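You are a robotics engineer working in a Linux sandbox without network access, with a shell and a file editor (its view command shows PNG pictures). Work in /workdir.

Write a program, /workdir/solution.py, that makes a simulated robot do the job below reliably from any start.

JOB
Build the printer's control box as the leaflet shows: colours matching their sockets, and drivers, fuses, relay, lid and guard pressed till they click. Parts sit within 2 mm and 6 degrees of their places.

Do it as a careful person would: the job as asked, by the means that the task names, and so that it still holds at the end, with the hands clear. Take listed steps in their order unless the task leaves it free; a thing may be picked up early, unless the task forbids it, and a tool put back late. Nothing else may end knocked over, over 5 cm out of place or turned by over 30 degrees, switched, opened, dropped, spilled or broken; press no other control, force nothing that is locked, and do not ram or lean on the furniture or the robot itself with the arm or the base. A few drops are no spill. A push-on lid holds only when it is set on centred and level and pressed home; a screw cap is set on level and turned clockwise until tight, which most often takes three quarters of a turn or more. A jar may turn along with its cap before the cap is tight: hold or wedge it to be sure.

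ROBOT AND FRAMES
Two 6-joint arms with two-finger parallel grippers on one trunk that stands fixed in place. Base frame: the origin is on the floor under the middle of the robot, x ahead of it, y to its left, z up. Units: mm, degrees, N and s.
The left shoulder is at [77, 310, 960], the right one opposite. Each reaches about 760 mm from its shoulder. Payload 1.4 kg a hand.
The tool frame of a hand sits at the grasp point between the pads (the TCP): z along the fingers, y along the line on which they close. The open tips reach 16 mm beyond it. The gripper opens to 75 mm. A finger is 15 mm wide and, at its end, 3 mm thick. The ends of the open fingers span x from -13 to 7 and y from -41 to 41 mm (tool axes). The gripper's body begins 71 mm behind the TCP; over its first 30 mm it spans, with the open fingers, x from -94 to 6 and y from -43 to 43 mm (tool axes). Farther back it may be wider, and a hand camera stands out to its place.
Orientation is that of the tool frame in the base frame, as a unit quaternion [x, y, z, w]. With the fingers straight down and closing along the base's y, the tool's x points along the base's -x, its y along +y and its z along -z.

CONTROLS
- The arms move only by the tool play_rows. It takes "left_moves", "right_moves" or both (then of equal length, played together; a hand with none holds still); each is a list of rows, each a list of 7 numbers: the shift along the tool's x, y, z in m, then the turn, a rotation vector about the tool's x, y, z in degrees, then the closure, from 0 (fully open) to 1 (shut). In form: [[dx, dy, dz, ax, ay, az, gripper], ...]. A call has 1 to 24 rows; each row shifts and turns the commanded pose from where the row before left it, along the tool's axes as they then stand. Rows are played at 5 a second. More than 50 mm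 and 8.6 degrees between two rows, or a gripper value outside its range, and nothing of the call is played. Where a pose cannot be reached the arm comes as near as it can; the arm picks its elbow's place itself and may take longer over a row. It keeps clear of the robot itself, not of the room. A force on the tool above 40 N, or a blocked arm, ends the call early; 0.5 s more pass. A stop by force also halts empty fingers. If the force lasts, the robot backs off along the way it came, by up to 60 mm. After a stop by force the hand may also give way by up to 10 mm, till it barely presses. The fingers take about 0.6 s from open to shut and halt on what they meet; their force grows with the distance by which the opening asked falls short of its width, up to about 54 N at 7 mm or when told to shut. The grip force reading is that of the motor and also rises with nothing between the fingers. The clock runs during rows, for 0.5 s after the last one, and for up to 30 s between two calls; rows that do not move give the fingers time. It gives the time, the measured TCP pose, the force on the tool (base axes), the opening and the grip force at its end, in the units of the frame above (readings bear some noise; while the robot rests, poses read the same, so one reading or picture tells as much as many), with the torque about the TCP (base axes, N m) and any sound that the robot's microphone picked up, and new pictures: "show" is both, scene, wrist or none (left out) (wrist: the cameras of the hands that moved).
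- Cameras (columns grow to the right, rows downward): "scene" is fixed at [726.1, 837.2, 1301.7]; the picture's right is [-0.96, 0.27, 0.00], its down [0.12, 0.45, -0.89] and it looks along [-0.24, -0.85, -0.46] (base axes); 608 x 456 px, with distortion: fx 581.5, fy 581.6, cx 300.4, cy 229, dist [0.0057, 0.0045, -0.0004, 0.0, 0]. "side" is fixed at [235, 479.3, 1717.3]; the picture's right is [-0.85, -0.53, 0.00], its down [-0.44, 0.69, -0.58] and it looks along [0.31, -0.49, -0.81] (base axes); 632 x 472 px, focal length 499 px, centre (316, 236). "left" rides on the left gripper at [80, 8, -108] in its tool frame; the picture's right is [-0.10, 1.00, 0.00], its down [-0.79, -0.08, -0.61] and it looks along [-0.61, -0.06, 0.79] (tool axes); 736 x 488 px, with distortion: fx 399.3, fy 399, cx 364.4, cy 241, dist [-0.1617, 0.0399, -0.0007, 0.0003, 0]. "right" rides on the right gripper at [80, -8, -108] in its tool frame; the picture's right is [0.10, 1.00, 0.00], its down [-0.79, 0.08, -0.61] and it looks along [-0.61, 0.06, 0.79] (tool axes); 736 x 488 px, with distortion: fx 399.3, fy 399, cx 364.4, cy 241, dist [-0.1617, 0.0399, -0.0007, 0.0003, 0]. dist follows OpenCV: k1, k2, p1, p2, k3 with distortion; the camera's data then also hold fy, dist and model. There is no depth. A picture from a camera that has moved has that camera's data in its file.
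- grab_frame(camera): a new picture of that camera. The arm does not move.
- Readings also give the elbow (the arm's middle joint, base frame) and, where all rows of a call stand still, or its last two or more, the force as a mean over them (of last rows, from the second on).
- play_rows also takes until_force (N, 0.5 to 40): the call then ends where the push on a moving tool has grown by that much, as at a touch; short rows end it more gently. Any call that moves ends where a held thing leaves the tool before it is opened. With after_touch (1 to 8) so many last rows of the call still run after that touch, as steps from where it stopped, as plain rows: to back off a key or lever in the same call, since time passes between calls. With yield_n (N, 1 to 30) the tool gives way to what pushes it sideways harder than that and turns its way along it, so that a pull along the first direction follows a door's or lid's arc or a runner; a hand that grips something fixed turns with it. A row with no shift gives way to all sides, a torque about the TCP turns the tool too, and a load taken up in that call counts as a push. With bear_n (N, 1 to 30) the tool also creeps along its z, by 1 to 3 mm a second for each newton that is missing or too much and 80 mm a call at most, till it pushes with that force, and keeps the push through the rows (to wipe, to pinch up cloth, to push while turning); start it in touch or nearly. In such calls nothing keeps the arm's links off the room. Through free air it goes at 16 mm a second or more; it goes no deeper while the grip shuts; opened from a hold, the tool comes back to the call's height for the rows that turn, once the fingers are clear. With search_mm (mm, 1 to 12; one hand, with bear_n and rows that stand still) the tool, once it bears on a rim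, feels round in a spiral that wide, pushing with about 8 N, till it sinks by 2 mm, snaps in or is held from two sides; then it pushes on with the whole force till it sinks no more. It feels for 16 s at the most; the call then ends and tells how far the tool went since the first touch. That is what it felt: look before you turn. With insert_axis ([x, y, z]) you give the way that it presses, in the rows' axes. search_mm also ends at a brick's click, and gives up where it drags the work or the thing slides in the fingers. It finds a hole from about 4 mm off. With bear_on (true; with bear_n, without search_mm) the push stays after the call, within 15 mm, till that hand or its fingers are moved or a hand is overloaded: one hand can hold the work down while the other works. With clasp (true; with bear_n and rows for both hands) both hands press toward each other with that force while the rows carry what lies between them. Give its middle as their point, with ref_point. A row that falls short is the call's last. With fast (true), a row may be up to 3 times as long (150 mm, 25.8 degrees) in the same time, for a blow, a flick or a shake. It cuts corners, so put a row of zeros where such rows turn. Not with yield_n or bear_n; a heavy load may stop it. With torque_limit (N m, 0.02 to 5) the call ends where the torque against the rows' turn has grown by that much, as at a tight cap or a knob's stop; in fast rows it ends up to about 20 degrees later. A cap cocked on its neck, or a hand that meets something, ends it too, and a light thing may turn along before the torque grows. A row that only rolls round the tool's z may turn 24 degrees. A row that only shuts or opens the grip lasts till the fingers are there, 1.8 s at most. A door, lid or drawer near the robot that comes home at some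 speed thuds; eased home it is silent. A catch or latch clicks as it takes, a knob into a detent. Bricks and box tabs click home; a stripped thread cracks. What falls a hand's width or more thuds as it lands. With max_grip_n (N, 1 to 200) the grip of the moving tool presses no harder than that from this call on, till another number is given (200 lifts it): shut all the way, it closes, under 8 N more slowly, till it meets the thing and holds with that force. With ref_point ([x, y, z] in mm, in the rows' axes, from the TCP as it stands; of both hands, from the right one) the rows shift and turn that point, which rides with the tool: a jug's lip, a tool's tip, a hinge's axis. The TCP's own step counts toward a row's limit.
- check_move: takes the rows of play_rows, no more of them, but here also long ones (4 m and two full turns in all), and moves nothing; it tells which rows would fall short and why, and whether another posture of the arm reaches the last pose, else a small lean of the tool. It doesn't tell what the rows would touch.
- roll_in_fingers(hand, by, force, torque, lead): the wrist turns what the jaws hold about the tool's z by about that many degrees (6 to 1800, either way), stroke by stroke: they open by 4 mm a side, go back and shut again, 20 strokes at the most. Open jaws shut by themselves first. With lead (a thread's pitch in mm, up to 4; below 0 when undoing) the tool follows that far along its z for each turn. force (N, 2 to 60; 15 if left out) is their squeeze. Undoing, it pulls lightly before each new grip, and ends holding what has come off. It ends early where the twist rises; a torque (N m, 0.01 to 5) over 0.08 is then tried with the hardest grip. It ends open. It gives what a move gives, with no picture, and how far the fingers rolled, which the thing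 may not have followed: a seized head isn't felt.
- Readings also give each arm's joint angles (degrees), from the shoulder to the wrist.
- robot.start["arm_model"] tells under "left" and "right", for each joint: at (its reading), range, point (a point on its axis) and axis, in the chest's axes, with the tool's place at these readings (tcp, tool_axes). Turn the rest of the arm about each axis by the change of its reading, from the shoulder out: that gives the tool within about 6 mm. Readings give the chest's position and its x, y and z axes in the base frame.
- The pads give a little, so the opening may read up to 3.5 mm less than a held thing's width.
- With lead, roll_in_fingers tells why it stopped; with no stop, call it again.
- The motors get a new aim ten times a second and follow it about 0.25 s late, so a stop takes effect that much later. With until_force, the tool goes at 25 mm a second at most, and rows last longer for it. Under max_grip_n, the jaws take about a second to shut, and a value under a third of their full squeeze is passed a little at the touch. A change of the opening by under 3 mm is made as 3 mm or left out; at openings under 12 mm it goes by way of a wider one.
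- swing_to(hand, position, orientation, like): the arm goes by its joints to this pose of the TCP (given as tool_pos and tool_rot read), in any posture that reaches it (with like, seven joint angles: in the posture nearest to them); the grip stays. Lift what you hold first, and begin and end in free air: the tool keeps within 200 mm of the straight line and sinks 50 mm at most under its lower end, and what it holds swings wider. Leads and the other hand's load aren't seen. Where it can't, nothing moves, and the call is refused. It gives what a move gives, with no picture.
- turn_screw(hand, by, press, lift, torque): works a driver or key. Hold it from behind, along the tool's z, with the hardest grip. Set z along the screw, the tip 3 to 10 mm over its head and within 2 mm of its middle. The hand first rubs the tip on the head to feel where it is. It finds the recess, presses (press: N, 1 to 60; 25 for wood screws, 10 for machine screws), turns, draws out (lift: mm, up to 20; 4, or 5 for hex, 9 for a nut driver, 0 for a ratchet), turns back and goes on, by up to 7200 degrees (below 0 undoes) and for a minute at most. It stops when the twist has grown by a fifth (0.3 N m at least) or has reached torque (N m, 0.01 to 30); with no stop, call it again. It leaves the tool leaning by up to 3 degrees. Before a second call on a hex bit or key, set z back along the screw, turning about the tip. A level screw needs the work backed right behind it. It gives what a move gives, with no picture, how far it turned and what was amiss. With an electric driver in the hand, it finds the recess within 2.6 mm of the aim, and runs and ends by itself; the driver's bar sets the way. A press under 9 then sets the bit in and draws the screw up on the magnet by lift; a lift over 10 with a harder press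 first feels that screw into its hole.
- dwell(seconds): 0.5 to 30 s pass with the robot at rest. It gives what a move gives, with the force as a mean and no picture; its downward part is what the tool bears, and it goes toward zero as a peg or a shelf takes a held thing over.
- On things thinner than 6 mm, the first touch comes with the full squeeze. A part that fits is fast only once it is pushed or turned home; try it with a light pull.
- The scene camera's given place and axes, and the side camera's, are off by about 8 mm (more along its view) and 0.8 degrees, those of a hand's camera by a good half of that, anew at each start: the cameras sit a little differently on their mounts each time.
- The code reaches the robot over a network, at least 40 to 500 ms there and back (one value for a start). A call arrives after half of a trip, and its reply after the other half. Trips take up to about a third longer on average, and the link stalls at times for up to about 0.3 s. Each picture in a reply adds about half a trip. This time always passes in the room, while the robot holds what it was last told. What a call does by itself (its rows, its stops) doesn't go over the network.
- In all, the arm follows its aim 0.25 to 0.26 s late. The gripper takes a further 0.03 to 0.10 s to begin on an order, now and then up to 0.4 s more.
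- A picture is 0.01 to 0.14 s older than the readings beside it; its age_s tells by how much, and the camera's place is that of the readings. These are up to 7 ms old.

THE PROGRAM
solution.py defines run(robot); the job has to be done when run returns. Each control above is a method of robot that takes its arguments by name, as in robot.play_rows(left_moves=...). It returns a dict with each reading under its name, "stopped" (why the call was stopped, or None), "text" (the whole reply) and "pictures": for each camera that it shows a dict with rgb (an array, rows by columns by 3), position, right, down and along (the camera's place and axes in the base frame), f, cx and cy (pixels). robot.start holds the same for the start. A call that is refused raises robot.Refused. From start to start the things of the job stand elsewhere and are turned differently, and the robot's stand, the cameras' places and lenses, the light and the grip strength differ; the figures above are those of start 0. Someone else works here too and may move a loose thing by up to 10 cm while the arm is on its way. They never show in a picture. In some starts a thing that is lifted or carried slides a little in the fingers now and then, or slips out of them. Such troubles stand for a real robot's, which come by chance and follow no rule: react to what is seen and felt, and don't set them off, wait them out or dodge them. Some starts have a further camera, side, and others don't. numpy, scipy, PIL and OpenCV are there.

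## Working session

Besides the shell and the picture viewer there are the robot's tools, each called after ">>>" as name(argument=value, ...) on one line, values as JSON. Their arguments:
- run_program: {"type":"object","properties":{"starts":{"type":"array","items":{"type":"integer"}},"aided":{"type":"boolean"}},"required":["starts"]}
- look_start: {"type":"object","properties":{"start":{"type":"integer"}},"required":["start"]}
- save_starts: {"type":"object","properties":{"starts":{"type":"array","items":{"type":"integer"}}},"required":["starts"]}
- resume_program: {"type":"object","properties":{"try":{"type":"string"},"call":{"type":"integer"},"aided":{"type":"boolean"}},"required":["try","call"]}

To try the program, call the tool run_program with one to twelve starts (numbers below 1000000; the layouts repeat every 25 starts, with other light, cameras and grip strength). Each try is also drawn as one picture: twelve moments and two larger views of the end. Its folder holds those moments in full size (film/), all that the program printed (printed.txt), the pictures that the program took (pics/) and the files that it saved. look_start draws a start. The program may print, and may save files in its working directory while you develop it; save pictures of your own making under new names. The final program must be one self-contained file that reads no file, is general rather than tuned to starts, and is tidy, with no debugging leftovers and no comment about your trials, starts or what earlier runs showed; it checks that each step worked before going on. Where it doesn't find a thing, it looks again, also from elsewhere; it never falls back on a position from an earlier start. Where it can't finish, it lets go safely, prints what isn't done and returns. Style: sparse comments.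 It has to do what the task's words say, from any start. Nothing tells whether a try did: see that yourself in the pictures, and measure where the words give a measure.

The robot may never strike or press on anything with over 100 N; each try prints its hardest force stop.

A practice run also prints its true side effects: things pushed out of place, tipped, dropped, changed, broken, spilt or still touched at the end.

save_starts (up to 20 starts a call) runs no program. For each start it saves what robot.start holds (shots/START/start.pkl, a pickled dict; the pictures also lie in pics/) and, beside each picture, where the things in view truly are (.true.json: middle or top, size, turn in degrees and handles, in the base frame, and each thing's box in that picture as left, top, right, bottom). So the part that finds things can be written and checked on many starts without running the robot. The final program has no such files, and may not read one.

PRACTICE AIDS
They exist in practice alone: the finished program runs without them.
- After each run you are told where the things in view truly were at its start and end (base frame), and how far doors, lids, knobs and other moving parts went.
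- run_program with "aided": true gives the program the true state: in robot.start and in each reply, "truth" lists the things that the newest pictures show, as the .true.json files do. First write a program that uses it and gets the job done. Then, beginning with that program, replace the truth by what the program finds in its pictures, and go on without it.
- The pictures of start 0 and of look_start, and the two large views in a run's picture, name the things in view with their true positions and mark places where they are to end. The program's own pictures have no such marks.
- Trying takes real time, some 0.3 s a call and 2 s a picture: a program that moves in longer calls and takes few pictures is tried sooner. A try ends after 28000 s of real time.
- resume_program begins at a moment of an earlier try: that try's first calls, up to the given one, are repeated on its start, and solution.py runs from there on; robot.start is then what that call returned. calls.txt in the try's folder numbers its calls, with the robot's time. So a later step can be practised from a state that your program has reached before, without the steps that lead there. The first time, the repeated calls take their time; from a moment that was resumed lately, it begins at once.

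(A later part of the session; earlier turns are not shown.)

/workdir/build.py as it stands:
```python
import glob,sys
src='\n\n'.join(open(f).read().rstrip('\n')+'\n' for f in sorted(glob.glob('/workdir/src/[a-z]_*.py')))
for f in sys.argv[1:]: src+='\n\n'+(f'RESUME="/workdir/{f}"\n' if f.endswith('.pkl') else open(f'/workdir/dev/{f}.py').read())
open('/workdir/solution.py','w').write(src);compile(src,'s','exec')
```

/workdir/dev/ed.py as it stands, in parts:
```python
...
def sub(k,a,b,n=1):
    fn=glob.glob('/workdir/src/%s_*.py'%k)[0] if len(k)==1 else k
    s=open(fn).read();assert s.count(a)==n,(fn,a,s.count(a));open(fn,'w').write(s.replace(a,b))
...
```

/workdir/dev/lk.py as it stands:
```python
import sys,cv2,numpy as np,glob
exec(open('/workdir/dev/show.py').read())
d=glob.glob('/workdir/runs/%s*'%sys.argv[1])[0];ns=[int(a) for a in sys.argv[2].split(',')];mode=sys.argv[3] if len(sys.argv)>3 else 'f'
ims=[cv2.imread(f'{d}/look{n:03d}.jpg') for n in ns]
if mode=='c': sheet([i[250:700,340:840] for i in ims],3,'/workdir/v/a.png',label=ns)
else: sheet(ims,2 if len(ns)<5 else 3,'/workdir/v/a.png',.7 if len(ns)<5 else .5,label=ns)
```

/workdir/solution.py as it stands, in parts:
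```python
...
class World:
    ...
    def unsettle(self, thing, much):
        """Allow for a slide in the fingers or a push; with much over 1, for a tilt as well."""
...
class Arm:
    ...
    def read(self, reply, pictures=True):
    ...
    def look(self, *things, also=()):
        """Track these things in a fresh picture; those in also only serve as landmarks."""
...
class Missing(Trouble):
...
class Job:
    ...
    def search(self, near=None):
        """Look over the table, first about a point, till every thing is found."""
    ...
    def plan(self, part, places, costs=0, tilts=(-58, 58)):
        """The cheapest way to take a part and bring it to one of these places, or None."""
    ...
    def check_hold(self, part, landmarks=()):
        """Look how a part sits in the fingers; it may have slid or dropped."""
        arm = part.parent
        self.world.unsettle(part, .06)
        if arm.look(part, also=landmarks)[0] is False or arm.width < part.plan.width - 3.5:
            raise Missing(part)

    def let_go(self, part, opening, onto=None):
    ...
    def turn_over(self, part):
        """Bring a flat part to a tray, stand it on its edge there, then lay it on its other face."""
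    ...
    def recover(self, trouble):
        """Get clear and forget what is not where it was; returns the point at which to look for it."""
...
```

```bash
cd /workdir && cat src/d_world.py
```

```text
# ---------------------------------------------------------------- where everything is

TABLE, TRAY = 750., 754.
PINCH = np.array([-1., 0, 12])  # the spot between the pads that holds a part


class Thing:
    """T is the pose in the parent's frame: the room (None), an arm's camera or another thing.

    It looks the same after 1 / turns of a turn. A grip is a frame, whose y the fingers close along, a width and a cost.
    They may be raised by lift for room, and hold up to spare more than its width. They press it at span apart.
    least is the score that a fit needs when the thing is searched for. lean is how its seat gives under a push.
    """

    def __init__(self, name, model, colour=None, turns=1, grips=(), least=.53, lift=2):
        self.name, self.model, self.colour, self.turns = name, model, colour, turns
        self.grips, self.least, self.lift = grips, least, lift
        self.symmetries = flat(0, 0, 0, np.arange(turns) * 360 / turns)
        self.T = self.parent = self.slot = self.base = self.seat = self.depth = self.clicks = self.plan = None
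        self.lean, self.span, self.spare, self.face_down = np.eye(4), 4, 2.5, False

    def goes_on(self, base, seat, depth, clicks=True):
        """Its place on another thing, and how far above that it first touches."""
        self.base, self.seat, self.depth, self.clicks = base, seat, depth, clicks


class World:
    """A Kalman filter over the things' poses and each arm's errors.

    An arm's errors are four terms a joint (offset, gain, curve and a local wander), the play of the
    first joint and the camera's seat on its mount.
    """
    WANDER = np.array([.15, .1, .1, .12, .12, .12])
    ERRORS = np.r_[np.full(6, 2.5), np.full(6, 1.5), np.full(6, .6), WANDER, .1, 4, 4, 8, np.full(3, .006)]

    def __init__(self, arms, things):
        self.arms, self.things, size = arms, things, 0
        for item in (*arms, *things):
            count = len(self.ERRORS) if item in arms else 6
            item.slot, size = np.arange(size, size + count), size + count
        self.x, self.P = np.zeros(size), np.zeros((size, size))
        for arm in arms:
            arm.world, arm.seen_at = self, arm.q
            self.P[arm.slot, arm.slot] = self.ERRORS ** 2
            self.x[arm.slot[24]] = .2

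    @staticmethod
    def terms(arm, q):
        u = np.radians(q - [15, 55, 70, 50, 90, 0])
        one = np.ones_like(u)
        return np.concatenate([t[..., None] * np.eye(6) for t in (one, u, u * u, one)]
                              + [(one * np.eye(6)[0] * -arm.lash)[..., None]], -1)

    def error(self, arm, q):
        """True joint angles less their readings."""
        return self.terms(arm, q) @ self.x[arm.slot[:25]]

    def locate(self, item, camera=True):
        """Pose in the room, and its twist about the room's origin for a change of the state."""
        G = np.zeros((6, len(self.x)))
        if item is None:
            return np.eye(4), G
        if item in self.arms:
            q = item.q + self.error(item, item.q)
            T = item.kin.tool(q)
            G[:, item.slot[:25]] = adjoint(T) @ item.kin.jacobian(q) @ self.terms(item, item.q)
            if camera:
                T = T @ item.mount @ twist(self.x[item.slot[25:]])
                G[:, item.slot[25:]] = adjoint(T)
            return T, G
        base, G = self.locate(item.parent)
        G[:, item.slot] += adjoint(base @ pose(item.T[:3, 3]))
        return base @ item.T, G

    def where(self, item):
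        """The pose of a thing or of an arm's tool."""
        return self.locate(item, False)[0]

    def relative(self, arm, item):
        """Pose in the arm's camera, its twist for a change of the state, and that twist's covariance."""
        (C, Gc), (T, G) = self.locate(arm), self.locate(item, False)
        J = adjoint(inv(T)) @ (G - Gc)
        return inv(C) @ T, J, J @ self.P @ J.T + spread(.01, .005)

    def bottom(self, thing):
        """The lowest thing of its stack."""
        while thing.parent in self.things:
            thing = thing.parent
        return thing

    def known(self, thing):
        return self.bottom(thing).T is not None

    def stack(self, thing):
        return [t for t in self.things if self.bottom(t) is self.bottom(thing)]

    def put(self, thing, T, mm=(15, 15, .3), degrees=(.3, .3, 10), parent=None):
        thing.T, thing.parent = T, parent
        self.P[thing.slot], self.P[:, thing.slot] = 0, 0
        self.loosen(thing, mm, degrees, np.eye(3))

    def loosen(self, thing, mm, degrees, axes=None, about=None):
        """Let a thing have moved along and round these axes of its parent (the room's if left out)."""
        if axes is None:
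            axes = self.locate(thing.parent)[0][:3, :3].T
        A = adjoint(pose(np.zeros(3) if about is None else about - thing.T[:3, 3], axes))
        self.P[np.ix_(thing.slot, thing.slot)] += A @ spread(np.array(mm), np.array(degrees)) @ A.T

    def attach(self, thing, parent):
        (T, G), (base, Gb) = self.locate(thing), self.locate(parent)
        thing.T, thing.parent = inv(base) @ T, parent
        A = np.eye(len(self.x))
        A[thing.slot] = adjoint(inv(base @ pose(thing.T[:3, 3]))) @ (G - Gb)
        self.P = A @ self.P @ A.T

    def age(self, arm):
        """The wander is forgotten as the joints move on."""
        keep = np.exp(-np.abs(arm.q - arm.seen_at) / [1.5, 8, 8, 8, 8, 8] - .02)
        i, arm.seen_at = arm.slot[18:24], arm.q
        self.x[i] *= keep
        self.P[i] *= keep[:, None]
        self.P[:, i] *= keep
        self.P[i, i] += self.WANDER ** 2 * (1 - keep ** 2)
        self.P[arm.slot[:6], arm.slot[:6]] += .05 ** 2 * (1 - keep)

    def strain(self, arm, force):
        """Under a load the joints give by more than they read."""
        i = arm.slot[18:24]
        self.P[i, i] += (force * np.array([.01, .02, .02, .03, .03, .02])) ** 2

    def learn(self, arm, item, fit):
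        T, J, S = self.relative(arm, item)
        sight = np.r_[T[:3, 3] @ T[:3, :3], 0, 0, 0]
        size = 60 if item is arm else item.model.half.max()
        floor = spread(.03, 8 / size) + np.outer(sight, sight) * (.12 / size) ** 2 + S * .04 ** 2
        if item is not arm and item.colour == SLATE:
            floor += spread(np.array([1, 1, 4]), np.array([1, 1, .3]))
        damp = np.linalg.inv(np.eye(6) + fit.H @ floor)
        H, prior = damp @ fit.H, np.linalg.inv(S)
        after = np.linalg.inv(H + prior)
        gain = self.P @ J.T @ prior
        step = gain @ after @ damp @ (fit.H + prior) @ untwist(inv(T) @ fit.T)
        self.P -= gain @ (S - after) @ gain.T
        self.advance(step)

    def level(self, thing, z):
        """Learn the height of a thing."""
        i = thing.slot[2]
        gain = self.P[:, i] / (self.P[i, i] + .4 ** 2)
        self.P -= np.outer(gain, self.P[i])
        self.advance(gain * (z - thing.T[2, 3]))

    def advance(self, step):
        self.P = (self.P + self.P.T) / 2
        for a in self.arms:
            self.x[a.slot] += step[a.slot]
        for thing in self.things:
            if thing.T is not None:
                d = step[thing.slot]
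                thing.T = pose(thing.T[:3, 3] + d[:3], rot(d[3:]) @ thing.T[:3, :3])

    def screens(self, arm, but=()):
        """What may hide a thing, in the camera's frame."""
        back = inv(self.locate(arm)[0])
        return ([(a.shape(), back @ self.where(a)) for a in self.arms]
                + [(t.model, back @ self.where(t)) for t in self.things
                   if t not in but and self.known(t) and t.colour != SLATE])

    def unsettle(self, thing, much):
        """Allow for a slide in the fingers or a push; with much over 1, for a tilt as well."""
        thing = self.bottom(thing)
        if thing.parent in self.arms:
            tool = inv(self.locate(thing.parent)[0]) @ self.where(thing.parent)
            self.loosen(thing, np.array([2, .3, 2]) * much, np.array([.8, 3, .8]) * much, tool[:3, :3], xf(tool, PINCH))
        else:
            level = much if much > 1 else 0
            self.loosen(thing, (2 * much, 2 * much, level), (level, level, 2 * much))

    def track(self, arm, view, thing, widen=True):
        """Fit a thing where it is expected. True if it is there, False if not, None if it is out of sight."""
        stack, model = self.stack(thing), copy.copy(thing.model)
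        model.mates = [(t.model, inv(self.where(thing)) @ self.where(t)) for t in stack if t is not thing]
        others, before, found = self.screens(arm, stack), self.P, []
        least = (.48 if thing.colour in (None, SLATE) else .4) + .07 * (not widen) - .15 * thing.face_down
        view = view.even if thing.colour == SLATE else view
        for much in (0, 1, 3) if widen else (0,):
            self.P = before.copy()
            self.unsettle(thing, much)
            T, _, S = self.relative(arm, thing)
            fit = match(view, model, T, S, others)
            if fit is None or fit.seen < min(1.6 * model.half.max(), 60):
                break
            off_colour = fit.score < .6 and agreement(view, model, fit.T, others, {thing.colour} - {SLATE}) < .45
            score = fit.score - .005 * max(0, fit.surprise - 20) - .18 * off_colour
            leap = .3 * much + .5 * bool(much and thing.parent in self.arms)
            found.append((score - leap / np.sqrt(min(fit.seen, 150)), score - .02 * much, fit, self.P))
            if found[-1][0] > .56 or much and found[0][0] > max(found[-1][0], least + .03):
                break
        self.P = before
        if not found:
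            return None
        _, score, fit, P = max(found, key=lambda f: f[0])
        if score < least:
            return False
        self.P = P
        self.learn(arm, thing, fit)
        return True

    def calibrate(self, arm, view):
        """Find the camera's seat from the outline of the fingers."""
        T, _, S = self.relative(arm, arm)
        fit = match(view, finger_outline(arm.width), T, S, ())
        if fit is None or fit.score < .5:
            return False
        self.learn(arm, arm, fit)
        return True


class Terrain:
    """A height map of the known things; beyond the trays low clutter is assumed."""
    CORNER, SHAPE = np.array([0, -900]), (1800, 900)

    def __init__(self, world, trays, without=(), clutter=30):
        self.height = np.full(self.SHAPE, TABLE + clutter, np.float32)
        things = [(t, world.where(t)) for t in world.things if world.known(t)]
        clear = np.vstack([xf(T, t.model.corners * 1.1) for t, T in things if t in trays] + [np.empty((0, 3))])
        if len(clear):
            self.paint(np.vstack([clear, clear * [0, 1, 1]]), TABLE)
        for t, T in things:
            if t.parent is None and t not in trays:
                self.paint(disc(*xf(T, t.model.centre)[:2], np.linalg.norm(t.model.half[:2]) + 45), TABLE)
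        solids = [(xf(T, s[0]), T[:3, 2]) for t, T in things if t not in without and world.bottom(t).parent is None
                  for s in t.model.solids]
        for P, up in sorted(solids, key=lambda s: s[0][:, 2].max()):
            if .7 < up[2] < .9998 and np.ptp(P, axis=0).max() > 30:
                self.paint_slope(P, up)
            else:
                self.paint(P, P[:, 2].max())
        self.height = cv2.dilate(self.height, np.ones((3, 3), np.uint8))

    def paint(self, P, z):
        cv2.fillConvexPoly(self.height, cv2.convexHull(np.int32(np.rint(P[:, :2] - self.CORNER))), float(z))

    def paint_slope(self, P, up):
        before = self.height.copy()
        self.paint(P, 0)
        y, x = np.nonzero(self.height == 0)
        top = ((P @ up).max() - (np.c_[x, y] + self.CORNER) @ up[:2]) / up[2]
        self.height[y, x] = np.maximum(before[y, x], np.minimum(top, P[:, 2].max()))

    def under(self, P):
        i = np.clip(np.rint(np.nan_to_num(P[..., :2]) - self.CORNER), 0, np.array(self.SHAPE[::-1]) - 1).astype(int)
        return self.height[i[..., 1], i[..., 0]]

    def room(self, T, points):
        """The least height of these points over the map, for each pose."""
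        P = xf(T, points)
        return (P[..., 2] - self.under(P)).min(-1)
```

```bash
cd /workdir && rm -f v/a.png && python dev/lk.py 063_start98 129,130,131,158,159,185 c
```

```text
(no output)
```

View /workdir/v/a.png

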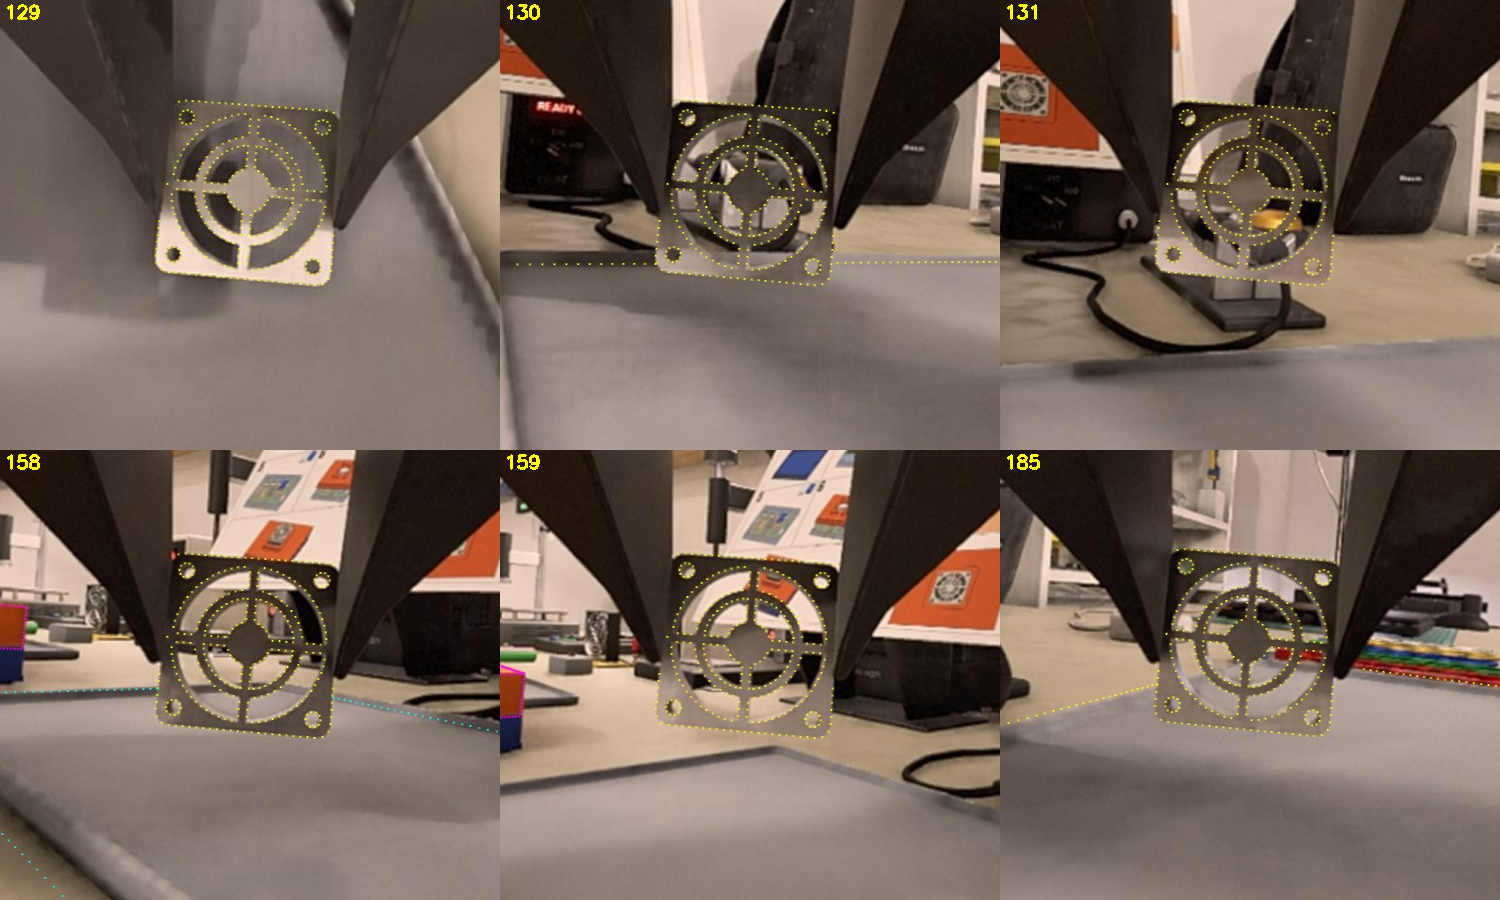

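```bash
cd /workdir && cat dev/r116.py dev/drop.py dev/top.py dev/near.py dev/flip2.py; ls runs/063_start98/state*; cat dev/ed.py
```

```text
def run(robot):
    robot=_Counter(robot);real=robot.start
    f=types.SimpleNamespace(start=pickle.load(open('/workdir/shots/116/start.pkl','rb')),Refused=robot.Refused)
    j=Job(f);w=j.world;j.robot=robot
    for a in j.arms:
        for _ in range(2): w.calibrate(a,a.view)
        a.robot=robot;a.read(real,False);a.view=None;a.seen_at=a.q;a.closure=1-a.width/75;a.sync()
    a=j.left;j.parked={j.right};j.busy=a
    w.put(j.case,flat(451,-61,750,-92),(2,2,.3),(.3,.3,1));w.put(j.board,j.board.seat,.4,.3,j.case)
    for d in j.drivers[:2]: w.put(d,d.seat,.1,.3,j.board)
    j.todo=j.todo[3:];d=j.drivers[2]
    for t,T in ((j.trays[0],flat(502,185,750,-89)),(j.trays[1],flat(514,-394,750,-90)),(j.lid,flat(519,-316,754,-90)),(j.fan,flat(474,-432,754,-90)),(j.guard,flat(459,-501,754,-148)),
                (j.fuses[0],flat(470,294,754,-89)),(j.fuses[1],flat(535,295,754,-89)),(j.drivers[3],flat(443,258,754,-89))):
        w.put(t,T,(1.5,1.5,.3),(.3,.3,1))
    print(a.look(j.case,j.board));a.look(j.case,j.board)
    d.plan=Plan(a,None,12,29,None);w.put(d,d.seat,1,1,j.board);a.clicked=False
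    try: j.finish(a,d,d.seat,a.tool()[:3,:3])
    except Trouble as t: print(t);j.recover(t)
    j.install(d)
    j.withdraw()
# forced drops: DROPS = {part name: mm of carrying before the fingers open}
import zlib
DROPS={};DROPPED=set();CARRY={}
def _plan_drops(job):
    if DROPS: return
    rng=np.random.default_rng(zlib.crc32(job.left.kin.q0.tobytes())+SEED)
    for t in [job.case,*job.todo]: DROPS[t.name]=rng.uniform(*RANGES.get(t.name,RANGE)) if any(k in t.name for k in WHICH) else 1e9
    LOG('DROPS',{k:round(v) for k,v in DROPS.items() if v<1e8})
_play=Arm.play
def play(self,commands,still=0,show=False,closure=None,**options):
    part=next((t for t in self.world.things if t.parent is self),None)
    if part is None or part.name in DROPPED or len(commands)<6: return _play(self,commands,still,show,closure,**options)
    P=self.kin.tool(np.array([self.cmd,*commands]))[:,:3,3];d=CARRY.get(part.name,0)+np.cumsum(np.linalg.norm(np.diff(P,axis=0),axis=1))
    k=int(np.searchsorted(d,DROPS[part.name]));CARRY[part.name]=d[-1]
    if k>=len(commands)-2: return _play(self,commands,still,show,closure,**options)
    DROPPED.add(part.name);robot=self.robot;w=self.width
    class R:
        def __getattr__(s,n): return getattr(robot,n)
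        def play_rows(s,**a):
            rows=a[self.name+'_moves']
            if s.last:
                for r in rows[-4:]: r[6]=max(0,1-(w+6)/75)
            return robot.play_rows(**a)
    self.robot=R();cs=list(commands[:k+3]);cs+=[cs[-1]]*(max(0,4-len(cs)))
    R.last=False
    if len(cs)>22: _play(self,cs[:-8],0,False,closure,**options);cs=cs[-8:]
    R.last=True;_play(self,cs,1,False,closure,**options);self.robot=robot
    _play(self,[],4,False,1);LOG('DROPPED',part.name,self.tool()[:3,3].round(),self.width)
    raise Trouble('test drop')
Arm.play=play
_inst2=Job.install
def install(s,part):
    _plan_drops(s)
    try: _inst2(s,part)
    except Hopeless as h:
        if part in (s.board,s.lid): raise
        print('GAVE UP',part.name,h);LOG('GAVEUP',part.name)
        for a in s.arms:
            if s.load(a): s.give_up_hold(a)
        if part.T is None: s.world.put(part,flat(100,800,750))
Job.install=install
SEED=1;WHICH=('driver 2','fuse');RANGE=(40,300)

RANGES={'case':(30,170),'board':(60,400),'lid':(60,380),'fan':(100,500),'guard':(100,500)}
WHICH=('case','board','lid','fan','guard');RANGE=(60,400)
_inst4=Job.install
def install(s,part):
    if part in s.drivers or part in s.fuses or part is s.relay: return
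    _inst4(s,part)
Job.install=install
# forced drops near the base
NEAR={}
def _plan_drops(job):
    if NEAR: return
    rng=np.random.default_rng(zlib.crc32(job.left.kin.q0.tobytes())+SEED)
    for t,n,r in ((job.board,1,(20,130)),(job.lid,1,(20,130)),(job.fan,2,(5,90)),(job.guard,2,(5,90))): NEAR[t.name]=list(rng.uniform(*r,n))
    for t in [job.case,*job.todo]: DROPS[t.name]=1e9
    LOG('NEAR',NEAR)
_play2=Arm.play
def play(self,commands,*a,**k):
    part=next((t for t in self.world.things if t.parent is self),None)
    if part is not None and NEAR.get(part.name) and len(commands)>=6 and not part.face_down:
        P=self.kin.tool(np.array([self.cmd,*commands]))[:,:3,3];off=np.linalg.norm((P+(self.tool()-self.kin.tool(self.q))[:3,3]-self.world.where(part.base)[:3,3])[:,:2],axis=1)
        d=NEAR[part.name][0]
        if off[0]>d>off.min():
            i=max(1,int(np.argmax(off<d))-2);NEAR[part.name].pop(0);DROPPED.discard(part.name);CARRY[part.name]=0
            DROPS[part.name]=np.linalg.norm(np.diff(P[:i+1],axis=0),axis=1).sum()-.01
    return _play2(self,commands,*a,**k)
Arm.play=play
_inst3=Job.install
def install(s,part):
    if part in s.drivers or part in s.fuses or part is s.relay: return
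    if part is s.guard:
        for _ in range(3):
            try:
                s.search(None)
                for leans in ((90, 85, 95), (160, 145, 130)): s.shift(part, *s.rests(part, leans))
                part.T = part.T @ pose(2 * part.model.centre, spin(0, 180));break
            except Trouble as t: print('set-up:',t);s.recover(t)
        LOG('FLIPPED');print('flipped')
    _inst3(s,part)
Job.install=install
runs/063_start98/state_002_board.pkl
runs/063_start98/state_117_lid.pkl
runs/063_start98/state_161_fan.pkl
runs/063_start98/state_223_guard.pkl
import glob
def sub(k,a,b,n=1):
    fn=glob.glob('/workdir/src/%s_*.py'%k)[0] if len(k)==1 else k
    s=open(fn).read();assert s.count(a)==n,(fn,a,s.count(a));open(fn,'w').write(s.replace(a,b))
def cut(k,a,b):
    fn=glob.glob('/workdir/src/%s_*.py'%k)[0];s=open(fn).read();i=s.index(a);j=s.index(b,i) if b else len(s);return s[i:j]
def rep(k,a,b,new): sub(k,cut(k,a,b),new)
```

```bash
cd /workdir && cp -r src dev/src_064 && python - <<'E'
exec(open('dev/ed.py').read())
sub('g','''        """Look how a part sits in the fingers; it may have slid or dropped."""
        arm = part.parent
        self.world.unsettle(part, .06)
        if arm.look(part, also=landmarks)[0] is False or arm.width < part.plan.width - 3.5:
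            raise Missing(part)
''','''        """Look how a part sits in the fingers; it may have slid or dropped. Turned on edge, it may be too dark."""
        arm = part.parent
        self.world.unsettle(part, .06)
        seen = arm.look(part, also=landmarks)[0]
        if seen is False and not part.face_down or arm.width < part.plan.width - 3.5:
            raise Missing(part)
''')
E
cat > dev/flip3.py <<'E'
_inst3=Job.install
def install(s,part):
    if part in s.drivers or part in s.fuses or part is s.relay: return
    if part is s.guard:
        for _ in range(3):
            try:
                s.search(None);part.face_down=True;s.turn_over(part);break
            except Trouble as t: print('set-up:',t);s.recover(t)
        LOG('FLIPPED');print('flipped')
    _inst3(s,part)
Job.install=install
E
python build.py show hooks flip3 && wc -l solution.py
```

```text
2187 solution.py
```

>>> run_program(starts=[98,93,64,220])

```text
start 98: the program ran to its end; ended at 868 s after 353 calls; force stops 0; side effects: none; picture: runs/065_start98/film.png
truly, at the start (base frame, mm): controller case middle [546.0, -96.0, 761.0], turned -15.0 degrees; main board middle [450.0, 106.0, 765.0], turned -91.0 degrees; case fan middle [414.0, -445.0, 759.0], turned -132.0 degrees; stepper driver middle [418.0, 247.0, 765.0], turned -91.0 degrees; stepper driver middle [418.0, 205.0, 765.0], turned -91.0 degrees; stepper driver middle [483.0, 245.0, 765.0], turned -91.0 degrees; stepper driver middle [483.0, 203.0, 765.0], turned -91.0 degrees; blade fuse middle [420.0, 294.0, 764.0], turned -91.0 degrees; blade fuse middle [485.0, 293.0, 764.0], turned -91.0 degrees; relay middle [585.0, -549.0, 758.0], turned 55.0 degrees; case lid middle [473.0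, -287.0, 781.0], turned -90.0 degrees; fan guard middle [514.0, -425.0, 758.0], turned -85.0 degrees; board tray middle [447.0, 184.0, 755.0], turned -91.0 degrees; lid tray middle [468.0, -365.0, 754.0], turned -90.0 degrees
truly, at the end (base frame, mm): controller case middle [397.0, -57.0, 761.0], turned -89.0 degrees; main board middle [397.0, -56.0, 772.0], turned -89.0 degrees; case fan middle [397.0, -56.0, 811.0], turned 1.0 degrees; stepper driver middle [418.0, 247.0, 765.0], turned -91.0 degrees; stepper driver middle [418.0, 205.0, 765.0], turned -91.0 degrees; stepper driver middle [483.0, 245.0, 765.0], turned -91.0 degrees; stepper driver middle [483.0, 203.0, 765.0], turned -91.0 degrees; blade fuse middle [420.0, 294.0, 764.0], turned -91.0 degrees; blade fuse middle [485.0, 293.0, 764.0], turned -91.0 degrees; relay middle [585.0, -549.0, 758.0], turned 55.0 degrees; case lid middle [397.0, -57.0, 795.0], turned -89.0 degrees; fan guard middle [397.0, -57.0, 821.0], turned -89.0 degrees; lid tray middle [468.0, -365.0, 754.0], turned -90.0 degrees; board tray middle [447.0, 184.0, 755.0], turned -91.0 degrees; red lead middle [483.0, -620.0, 752.0]; green lead middle [483.0, -688.0, 752.0]
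truly, parts that move: brass insert slides from 0 (shut) to 3 (open) mm: 0 at the start, 0 to 0 on the way, 0 at the end
flipped
Again with the guard: the guard does not go home.
The control box is built.
t 868.2

start 93: the program ran to its end; ended at 858 s after 357 calls; force stops 0; side effects: none; picture: runs/065_start93/film.png
truly, at the start (base frame, mm): controller case middle [600.0, -7.0, 761.0], turned -13.0 degrees; main board middle [532.0, 196.0, 765.0], turned -87.0 degrees; case fan middle [501.0, -399.0, 759.0], turned 105.0 degrees; stepper driver middle [490.0, 334.0, 765.0], turned -87.0 degrees; stepper driver middle [492.0, 292.0, 765.0], turned -87.0 degrees; stepper driver middle [555.0, 337.0, 765.0], turned -87.0 degrees; stepper driver middle [557.0, 295.0, 765.0], turned -87.0 degrees; blade fuse middle [488.0, 382.0, 764.0], turned -87.0 degrees; blade fuse middle [552.0, 385.0, 764.0], turned -87.0 degrees; relay middle [595.0, -464.0, 758.0], turned 117.0 degrees; case lid middle [527.0, -170.0, 781.0], turned 171.0 degrees; fan guard middle [543.0, -321.0, 758.0], turned 72.0 degrees; lid tray middle [524.0, -262.0, 754.0], turned -90.0 degrees; board tray middle [523.0, 274.0, 755.0], turned -87.0 degrees
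truly, at the end (base frame, mm): controller case middle [468.0, 30.0, 761.0], turned -90.0 degrees; main board middle [468.0, 30.0, 772.0], turned -90.0 degrees; case fan middle [468.0, 30.0, 811.0], turned 180.0 degrees; stepper driver middle [490.0, 334.0, 765.0], turned -87.0 degrees; stepper driver middle [492.0, 292.0, 765.0], turned -87.0 degrees; stepper driver middle [555.0, 338.0, 765.0], turned -87.0 degrees; stepper driver middle [557.0, 296.0, 765.0], turned -87.0 degrees; blade fuse middle [488.0, 382.0, 764.0], turned -87.0 degrees; blade fuse middle [553.0, 385.0, 764.0], turned -87.0 degrees; relay middle [595.0, -464.0, 758.0], turned 117.0 degrees; case lid middle [468.0, 30.0, 795.0], turned 90.0 degrees; fan guard middle [468.0, 30.0, 821.0], turned 0.0 degrees; lid tray middle [524.0, -262.0, 754.0], turned -90.0 degrees; board tray middle [523.0, 274.0, 755.0], turned -87.0 degrees; red lead middle [533.0, -520.0, 752.0]; green lead middle [533.0, -588.0, 752.0]
truly, parts that move: brass insert slides from 0 (shut) to 3 (open) mm: 0 at the start, 0 to 0 on the way, 0 at the end
flipped
Again with the guard: the guard does not go home.
The control box is built.
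t 857.7

start 64: the program ran to its end; ended at 929 s after 363 calls; force stops 0; side effects: none; picture: runs/065_start64/film.png
truly, at the start (base frame, mm): controller case middle [418.0, -34.0, 761.0], turned 155.0 degrees; main board middle [425.0, 158.0, 765.0], turned -83.0 degrees; case fan middle [388.0, -439.0, 759.0], turned -101.0 degrees; stepper driver middle [374.0, 293.0, 765.0], turned -83.0 degrees; stepper driver middle [379.0, 251.0, 765.0], turned -83.0 degrees; stepper driver middle [438.0, 300.0, 765.0], turned -83.0 degrees; stepper driver middle [443.0, 259.0, 765.0], turned -83.0 degrees; blade fuse middle [368.0, 340.0, 764.0], turned -83.0 degrees; blade fuse middle [433.0, 348.0, 764.0], turned -83.0 degrees; relay middle [550.0, -520.0, 761.0], turned -97.0 degrees; case lid middle [435.0, -232.0, 781.0], turned -159.0 degrees; fan guard middle [396.0, -348.0, 758.0], turned 124.0 degrees; board tray middle [411.0, 235.0, 755.0], turned -83.0 degrees; lid tray middle [415.0, -327.0, 754.0], turned -88.0 degrees; brass insert middle [580.0, 290.0, 772.0], slid to 0.0 (shut 0.0, open 3.0); sensor block middle [580.0, 290.0, 761.0], turned -82.0 degrees
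truly, at the end (base frame, mm): controller case middle [356.0, -14.0, 761.0], turned -89.0 degrees; main board middle [356.0, -14.0, 772.0], turned -89.0 degrees; case fan middle [356.0, -14.0, 811.0], turned 91.0 degrees; stepper driver middle [374.0, 293.0, 765.0], turned -83.0 degrees; stepper driver middle [379.0, 251.0, 765.0], turned -83.0 degrees; stepper driver middle [438.0, 300.0, 765.0], turned -83.0 degrees; stepper driver middle [443.0, 259.0, 765.0], turned -83.0 degrees; blade fuse middle [368.0, 340.0, 764.0], turned -83.0 degrees; blade fuse middle [433.0, 348.0, 764.0], turned -83.0 degrees; relay middle [550.0, -520.0, 761.0], turned -97.0 degrees; case lid middle [356.0, -14.0, 795.0], turned -89.0 degrees; fan guard middle [356.0, -14.0, 821.0], turned -179.0 degrees; lid tray middle [414.0, -327.0, 754.0], turned -88.0 degrees; board tray middle [411.0, 235.0, 755.0], turned -83.0 degrees; red lead middle [433.0, -570.0, 752.0]; green lead middle [433.0, -638.0, 752.0]
truly, parts that move: brass insert slides from 0 (shut) to 3 (open) mm: 0 at the start, 0 to 0 on the way, 0 at the end; cell charger test button slides from 0 (shut) to 3 (open) mm: -0 at the start, -0 to -0 on the way, -0 at the end
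flipped
Again with the guard: the guard does not go home.
The control box is built.
t 929.2

start 220: the program ran to its end; ended at 948 s after 399 calls; force stops 0; side effects: none; picture: runs/065_start220/film.png
truly, at the start (base frame, mm): controller case middle [506.0, 56.0, 761.0], turned 158.0 degrees; main board middle [430.0, 250.0, 765.0], turned -87.0 degrees; case fan middle [415.0, -333.0, 759.0], turned 97.0 degrees; stepper driver middle [387.0, 388.0, 765.0], turned -87.0 degrees; stepper driver middle [389.0, 346.0, 765.0], turned -87.0 degrees; stepper driver middle [452.0, 392.0, 765.0], turned -87.0 degrees; stepper driver middle [454.0, 350.0, 765.0], turned -87.0 degrees; blade fuse middle [384.0, 436.0, 764.0], turned -87.0 degrees; blade fuse middle [449.0, 440.0, 764.0], turned -87.0 degrees; relay middle [428.0, -249.0, 762.0], turned -140.0 degrees; case lid middle [430.0, -120.0, 781.0], turned -91.0 degrees; fan guard middle [492.0, -242.0, 758.0], turned 149.0 degrees; lid tray middle [423.0, -198.0, 754.0], turned -91.0 degrees; board tray middle [420.0, 328.0, 755.0], turned -87.0 degrees; battery cell middle [560.0, 540.0, 759.0], turned 0.0 degrees; battery cell middle [570.0, 575.0, 759.0], turned 0.0 degrees
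truly, at the end (base frame, mm): controller case middle [362.0, 40.0, 761.0], turned -91.0 degrees; main board middle [362.0, 40.0, 772.0], turned -91.0 degrees; case fan middle [362.0, 40.0, 811.0], turned 89.0 degrees; stepper driver middle [387.0, 388.0, 765.0], turned -87.0 degrees; stepper driver middle [389.0, 346.0, 765.0], turned -87.0 degrees; stepper driver middle [452.0, 392.0, 765.0], turned -87.0 degrees; stepper driver middle [454.0, 350.0, 765.0], turned -87.0 degrees; blade fuse middle [384.0, 436.0, 764.0], turned -87.0 degrees; blade fuse middle [449.0, 440.0, 764.0], turned -87.0 degrees; relay middle [428.0, -249.0, 762.0], turned -130.0 degrees; case lid middle [362.0, 40.0, 795.0], turned -91.0 degrees; fan guard middle [362.0, 40.0, 821.0], turned 89.0 degrees; board tray middle [420.0, 328.0, 755.0], turned -87.0 degrees; red lead middle [433.0, -470.0, 752.0]; green lead middle [433.0, -538.0, 752.0]; red plug middle [524.0, -453.0, 755.0], turned 1.0 degrees
truly, parts that move: brass insert slides from 0 (shut) to 3 (open) mm: 0 at the start, 0 to 0 on the way, 0 at the end; test fan turns from 0 (shut) to 360 (open) degrees: 0 at the start, 0 to 0 on the way, 0 at the end
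flipped
Again with the guard: the guard does not go home.
The control box is built.
t 947.7
```

```bash
cd /workdir && python build.py && awk 'length>120' solution.py; cp solution.py dev/final_d.py; md5sum solution.py; wc -l solution.py; python -m pyflakes solution.py 2>&1 | head; grep -n -E "open\(|pickle|truth|imwrite|LOG|TODO|start [0-9]|run [0-9]" solution.py; grep -n "#" solution.py | grep -v -- "-----"; sed -n 1,40p solution.py
```

```text
fa28443b1793b2501f29aefd9fe07fbe  solution.py
1995 solution.py
python3.13: No module named pyflakes
1298:GIVE = .12  # mm that an arm sinks by its readings, but not in truth, for a newton
409:    shift += .25 * (after - before) / (after + before + 10)  # blur in linear light widens what is bright
499:HOLDER = (3.2, 11)  # half the width and length of a fuse's holder on the tray
615:PINCH = np.array([-1., 0, 12])  # the spot between the pads that holds a part
1298:GIVE = .12  # mm that an arm sinks by its readings, but not in truth, for a newton
1299:RELEASE = 6  # by how much the fingers open to leave a part
1358:        # A push outside the pegs tips the board till its corner meets the floor; the last two sockets lie that far out.
1385:    # -- getting about
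1427:    # -- searching
1495:    # -- planning
1626:    # -- handling
1647:        # Too wide a grip has caught a holder or a rim as well: the part is nearer to the camera than it seemed.
1661:        # The pads centre the part and set it square to themselves.
1753:                # A broad part hides its seat, so the first look is from beside it.
1875:        # The guard's faces look alike, but it clicks only the right way up.
1924:    # -- the whole job
"""Builds the printer's control box with two soft arms.

The hand cameras fit edge models of the parts. One Kalman filter holds the parts' poses and the
errors of the arms' readings, so each part is lined up with its seat by sight before it is pressed.
Units: mm, degrees, N. Poses are 4 x 4 matrices; twists are (shift, rotation vector in rad).
"""
import contextlib
import copy
import functools
import itertools

import cv2
import numpy as np
from scipy.spatial import ConvexHull
from scipy.spatial.transform import Rotation


# ---------------------------------------------------------------- geometry

def spin(axis, degrees):
    """Rotation about x, y or z (0, 1, 2); takes arrays of angles too."""
    a = np.radians(degrees)
    i, j = (axis + 1) % 3, (axis + 2) % 3
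    R = np.zeros(np.shape(a) + (3, 3))
    R[..., axis, axis] = 1
    R[..., i, i] = R[..., j, j] = np.cos(a)
    R[..., j, i] = np.sin(a)
    R[..., i, j] = -np.sin(a)
    return R


def pose(p=(0, 0, 0), R=np.eye(3)):
    T = np.zeros(np.broadcast_shapes(np.shape(p)[:-1], np.shape(R)[:-2]) + (4, 4))
    T[..., :3, :3], T[..., :3, 3], T[..., 3, 3] = R, p, 1
    return T


def flat(x, y, z, yaw=0):
    return pose((x, y, z), spin(2, yaw))
```

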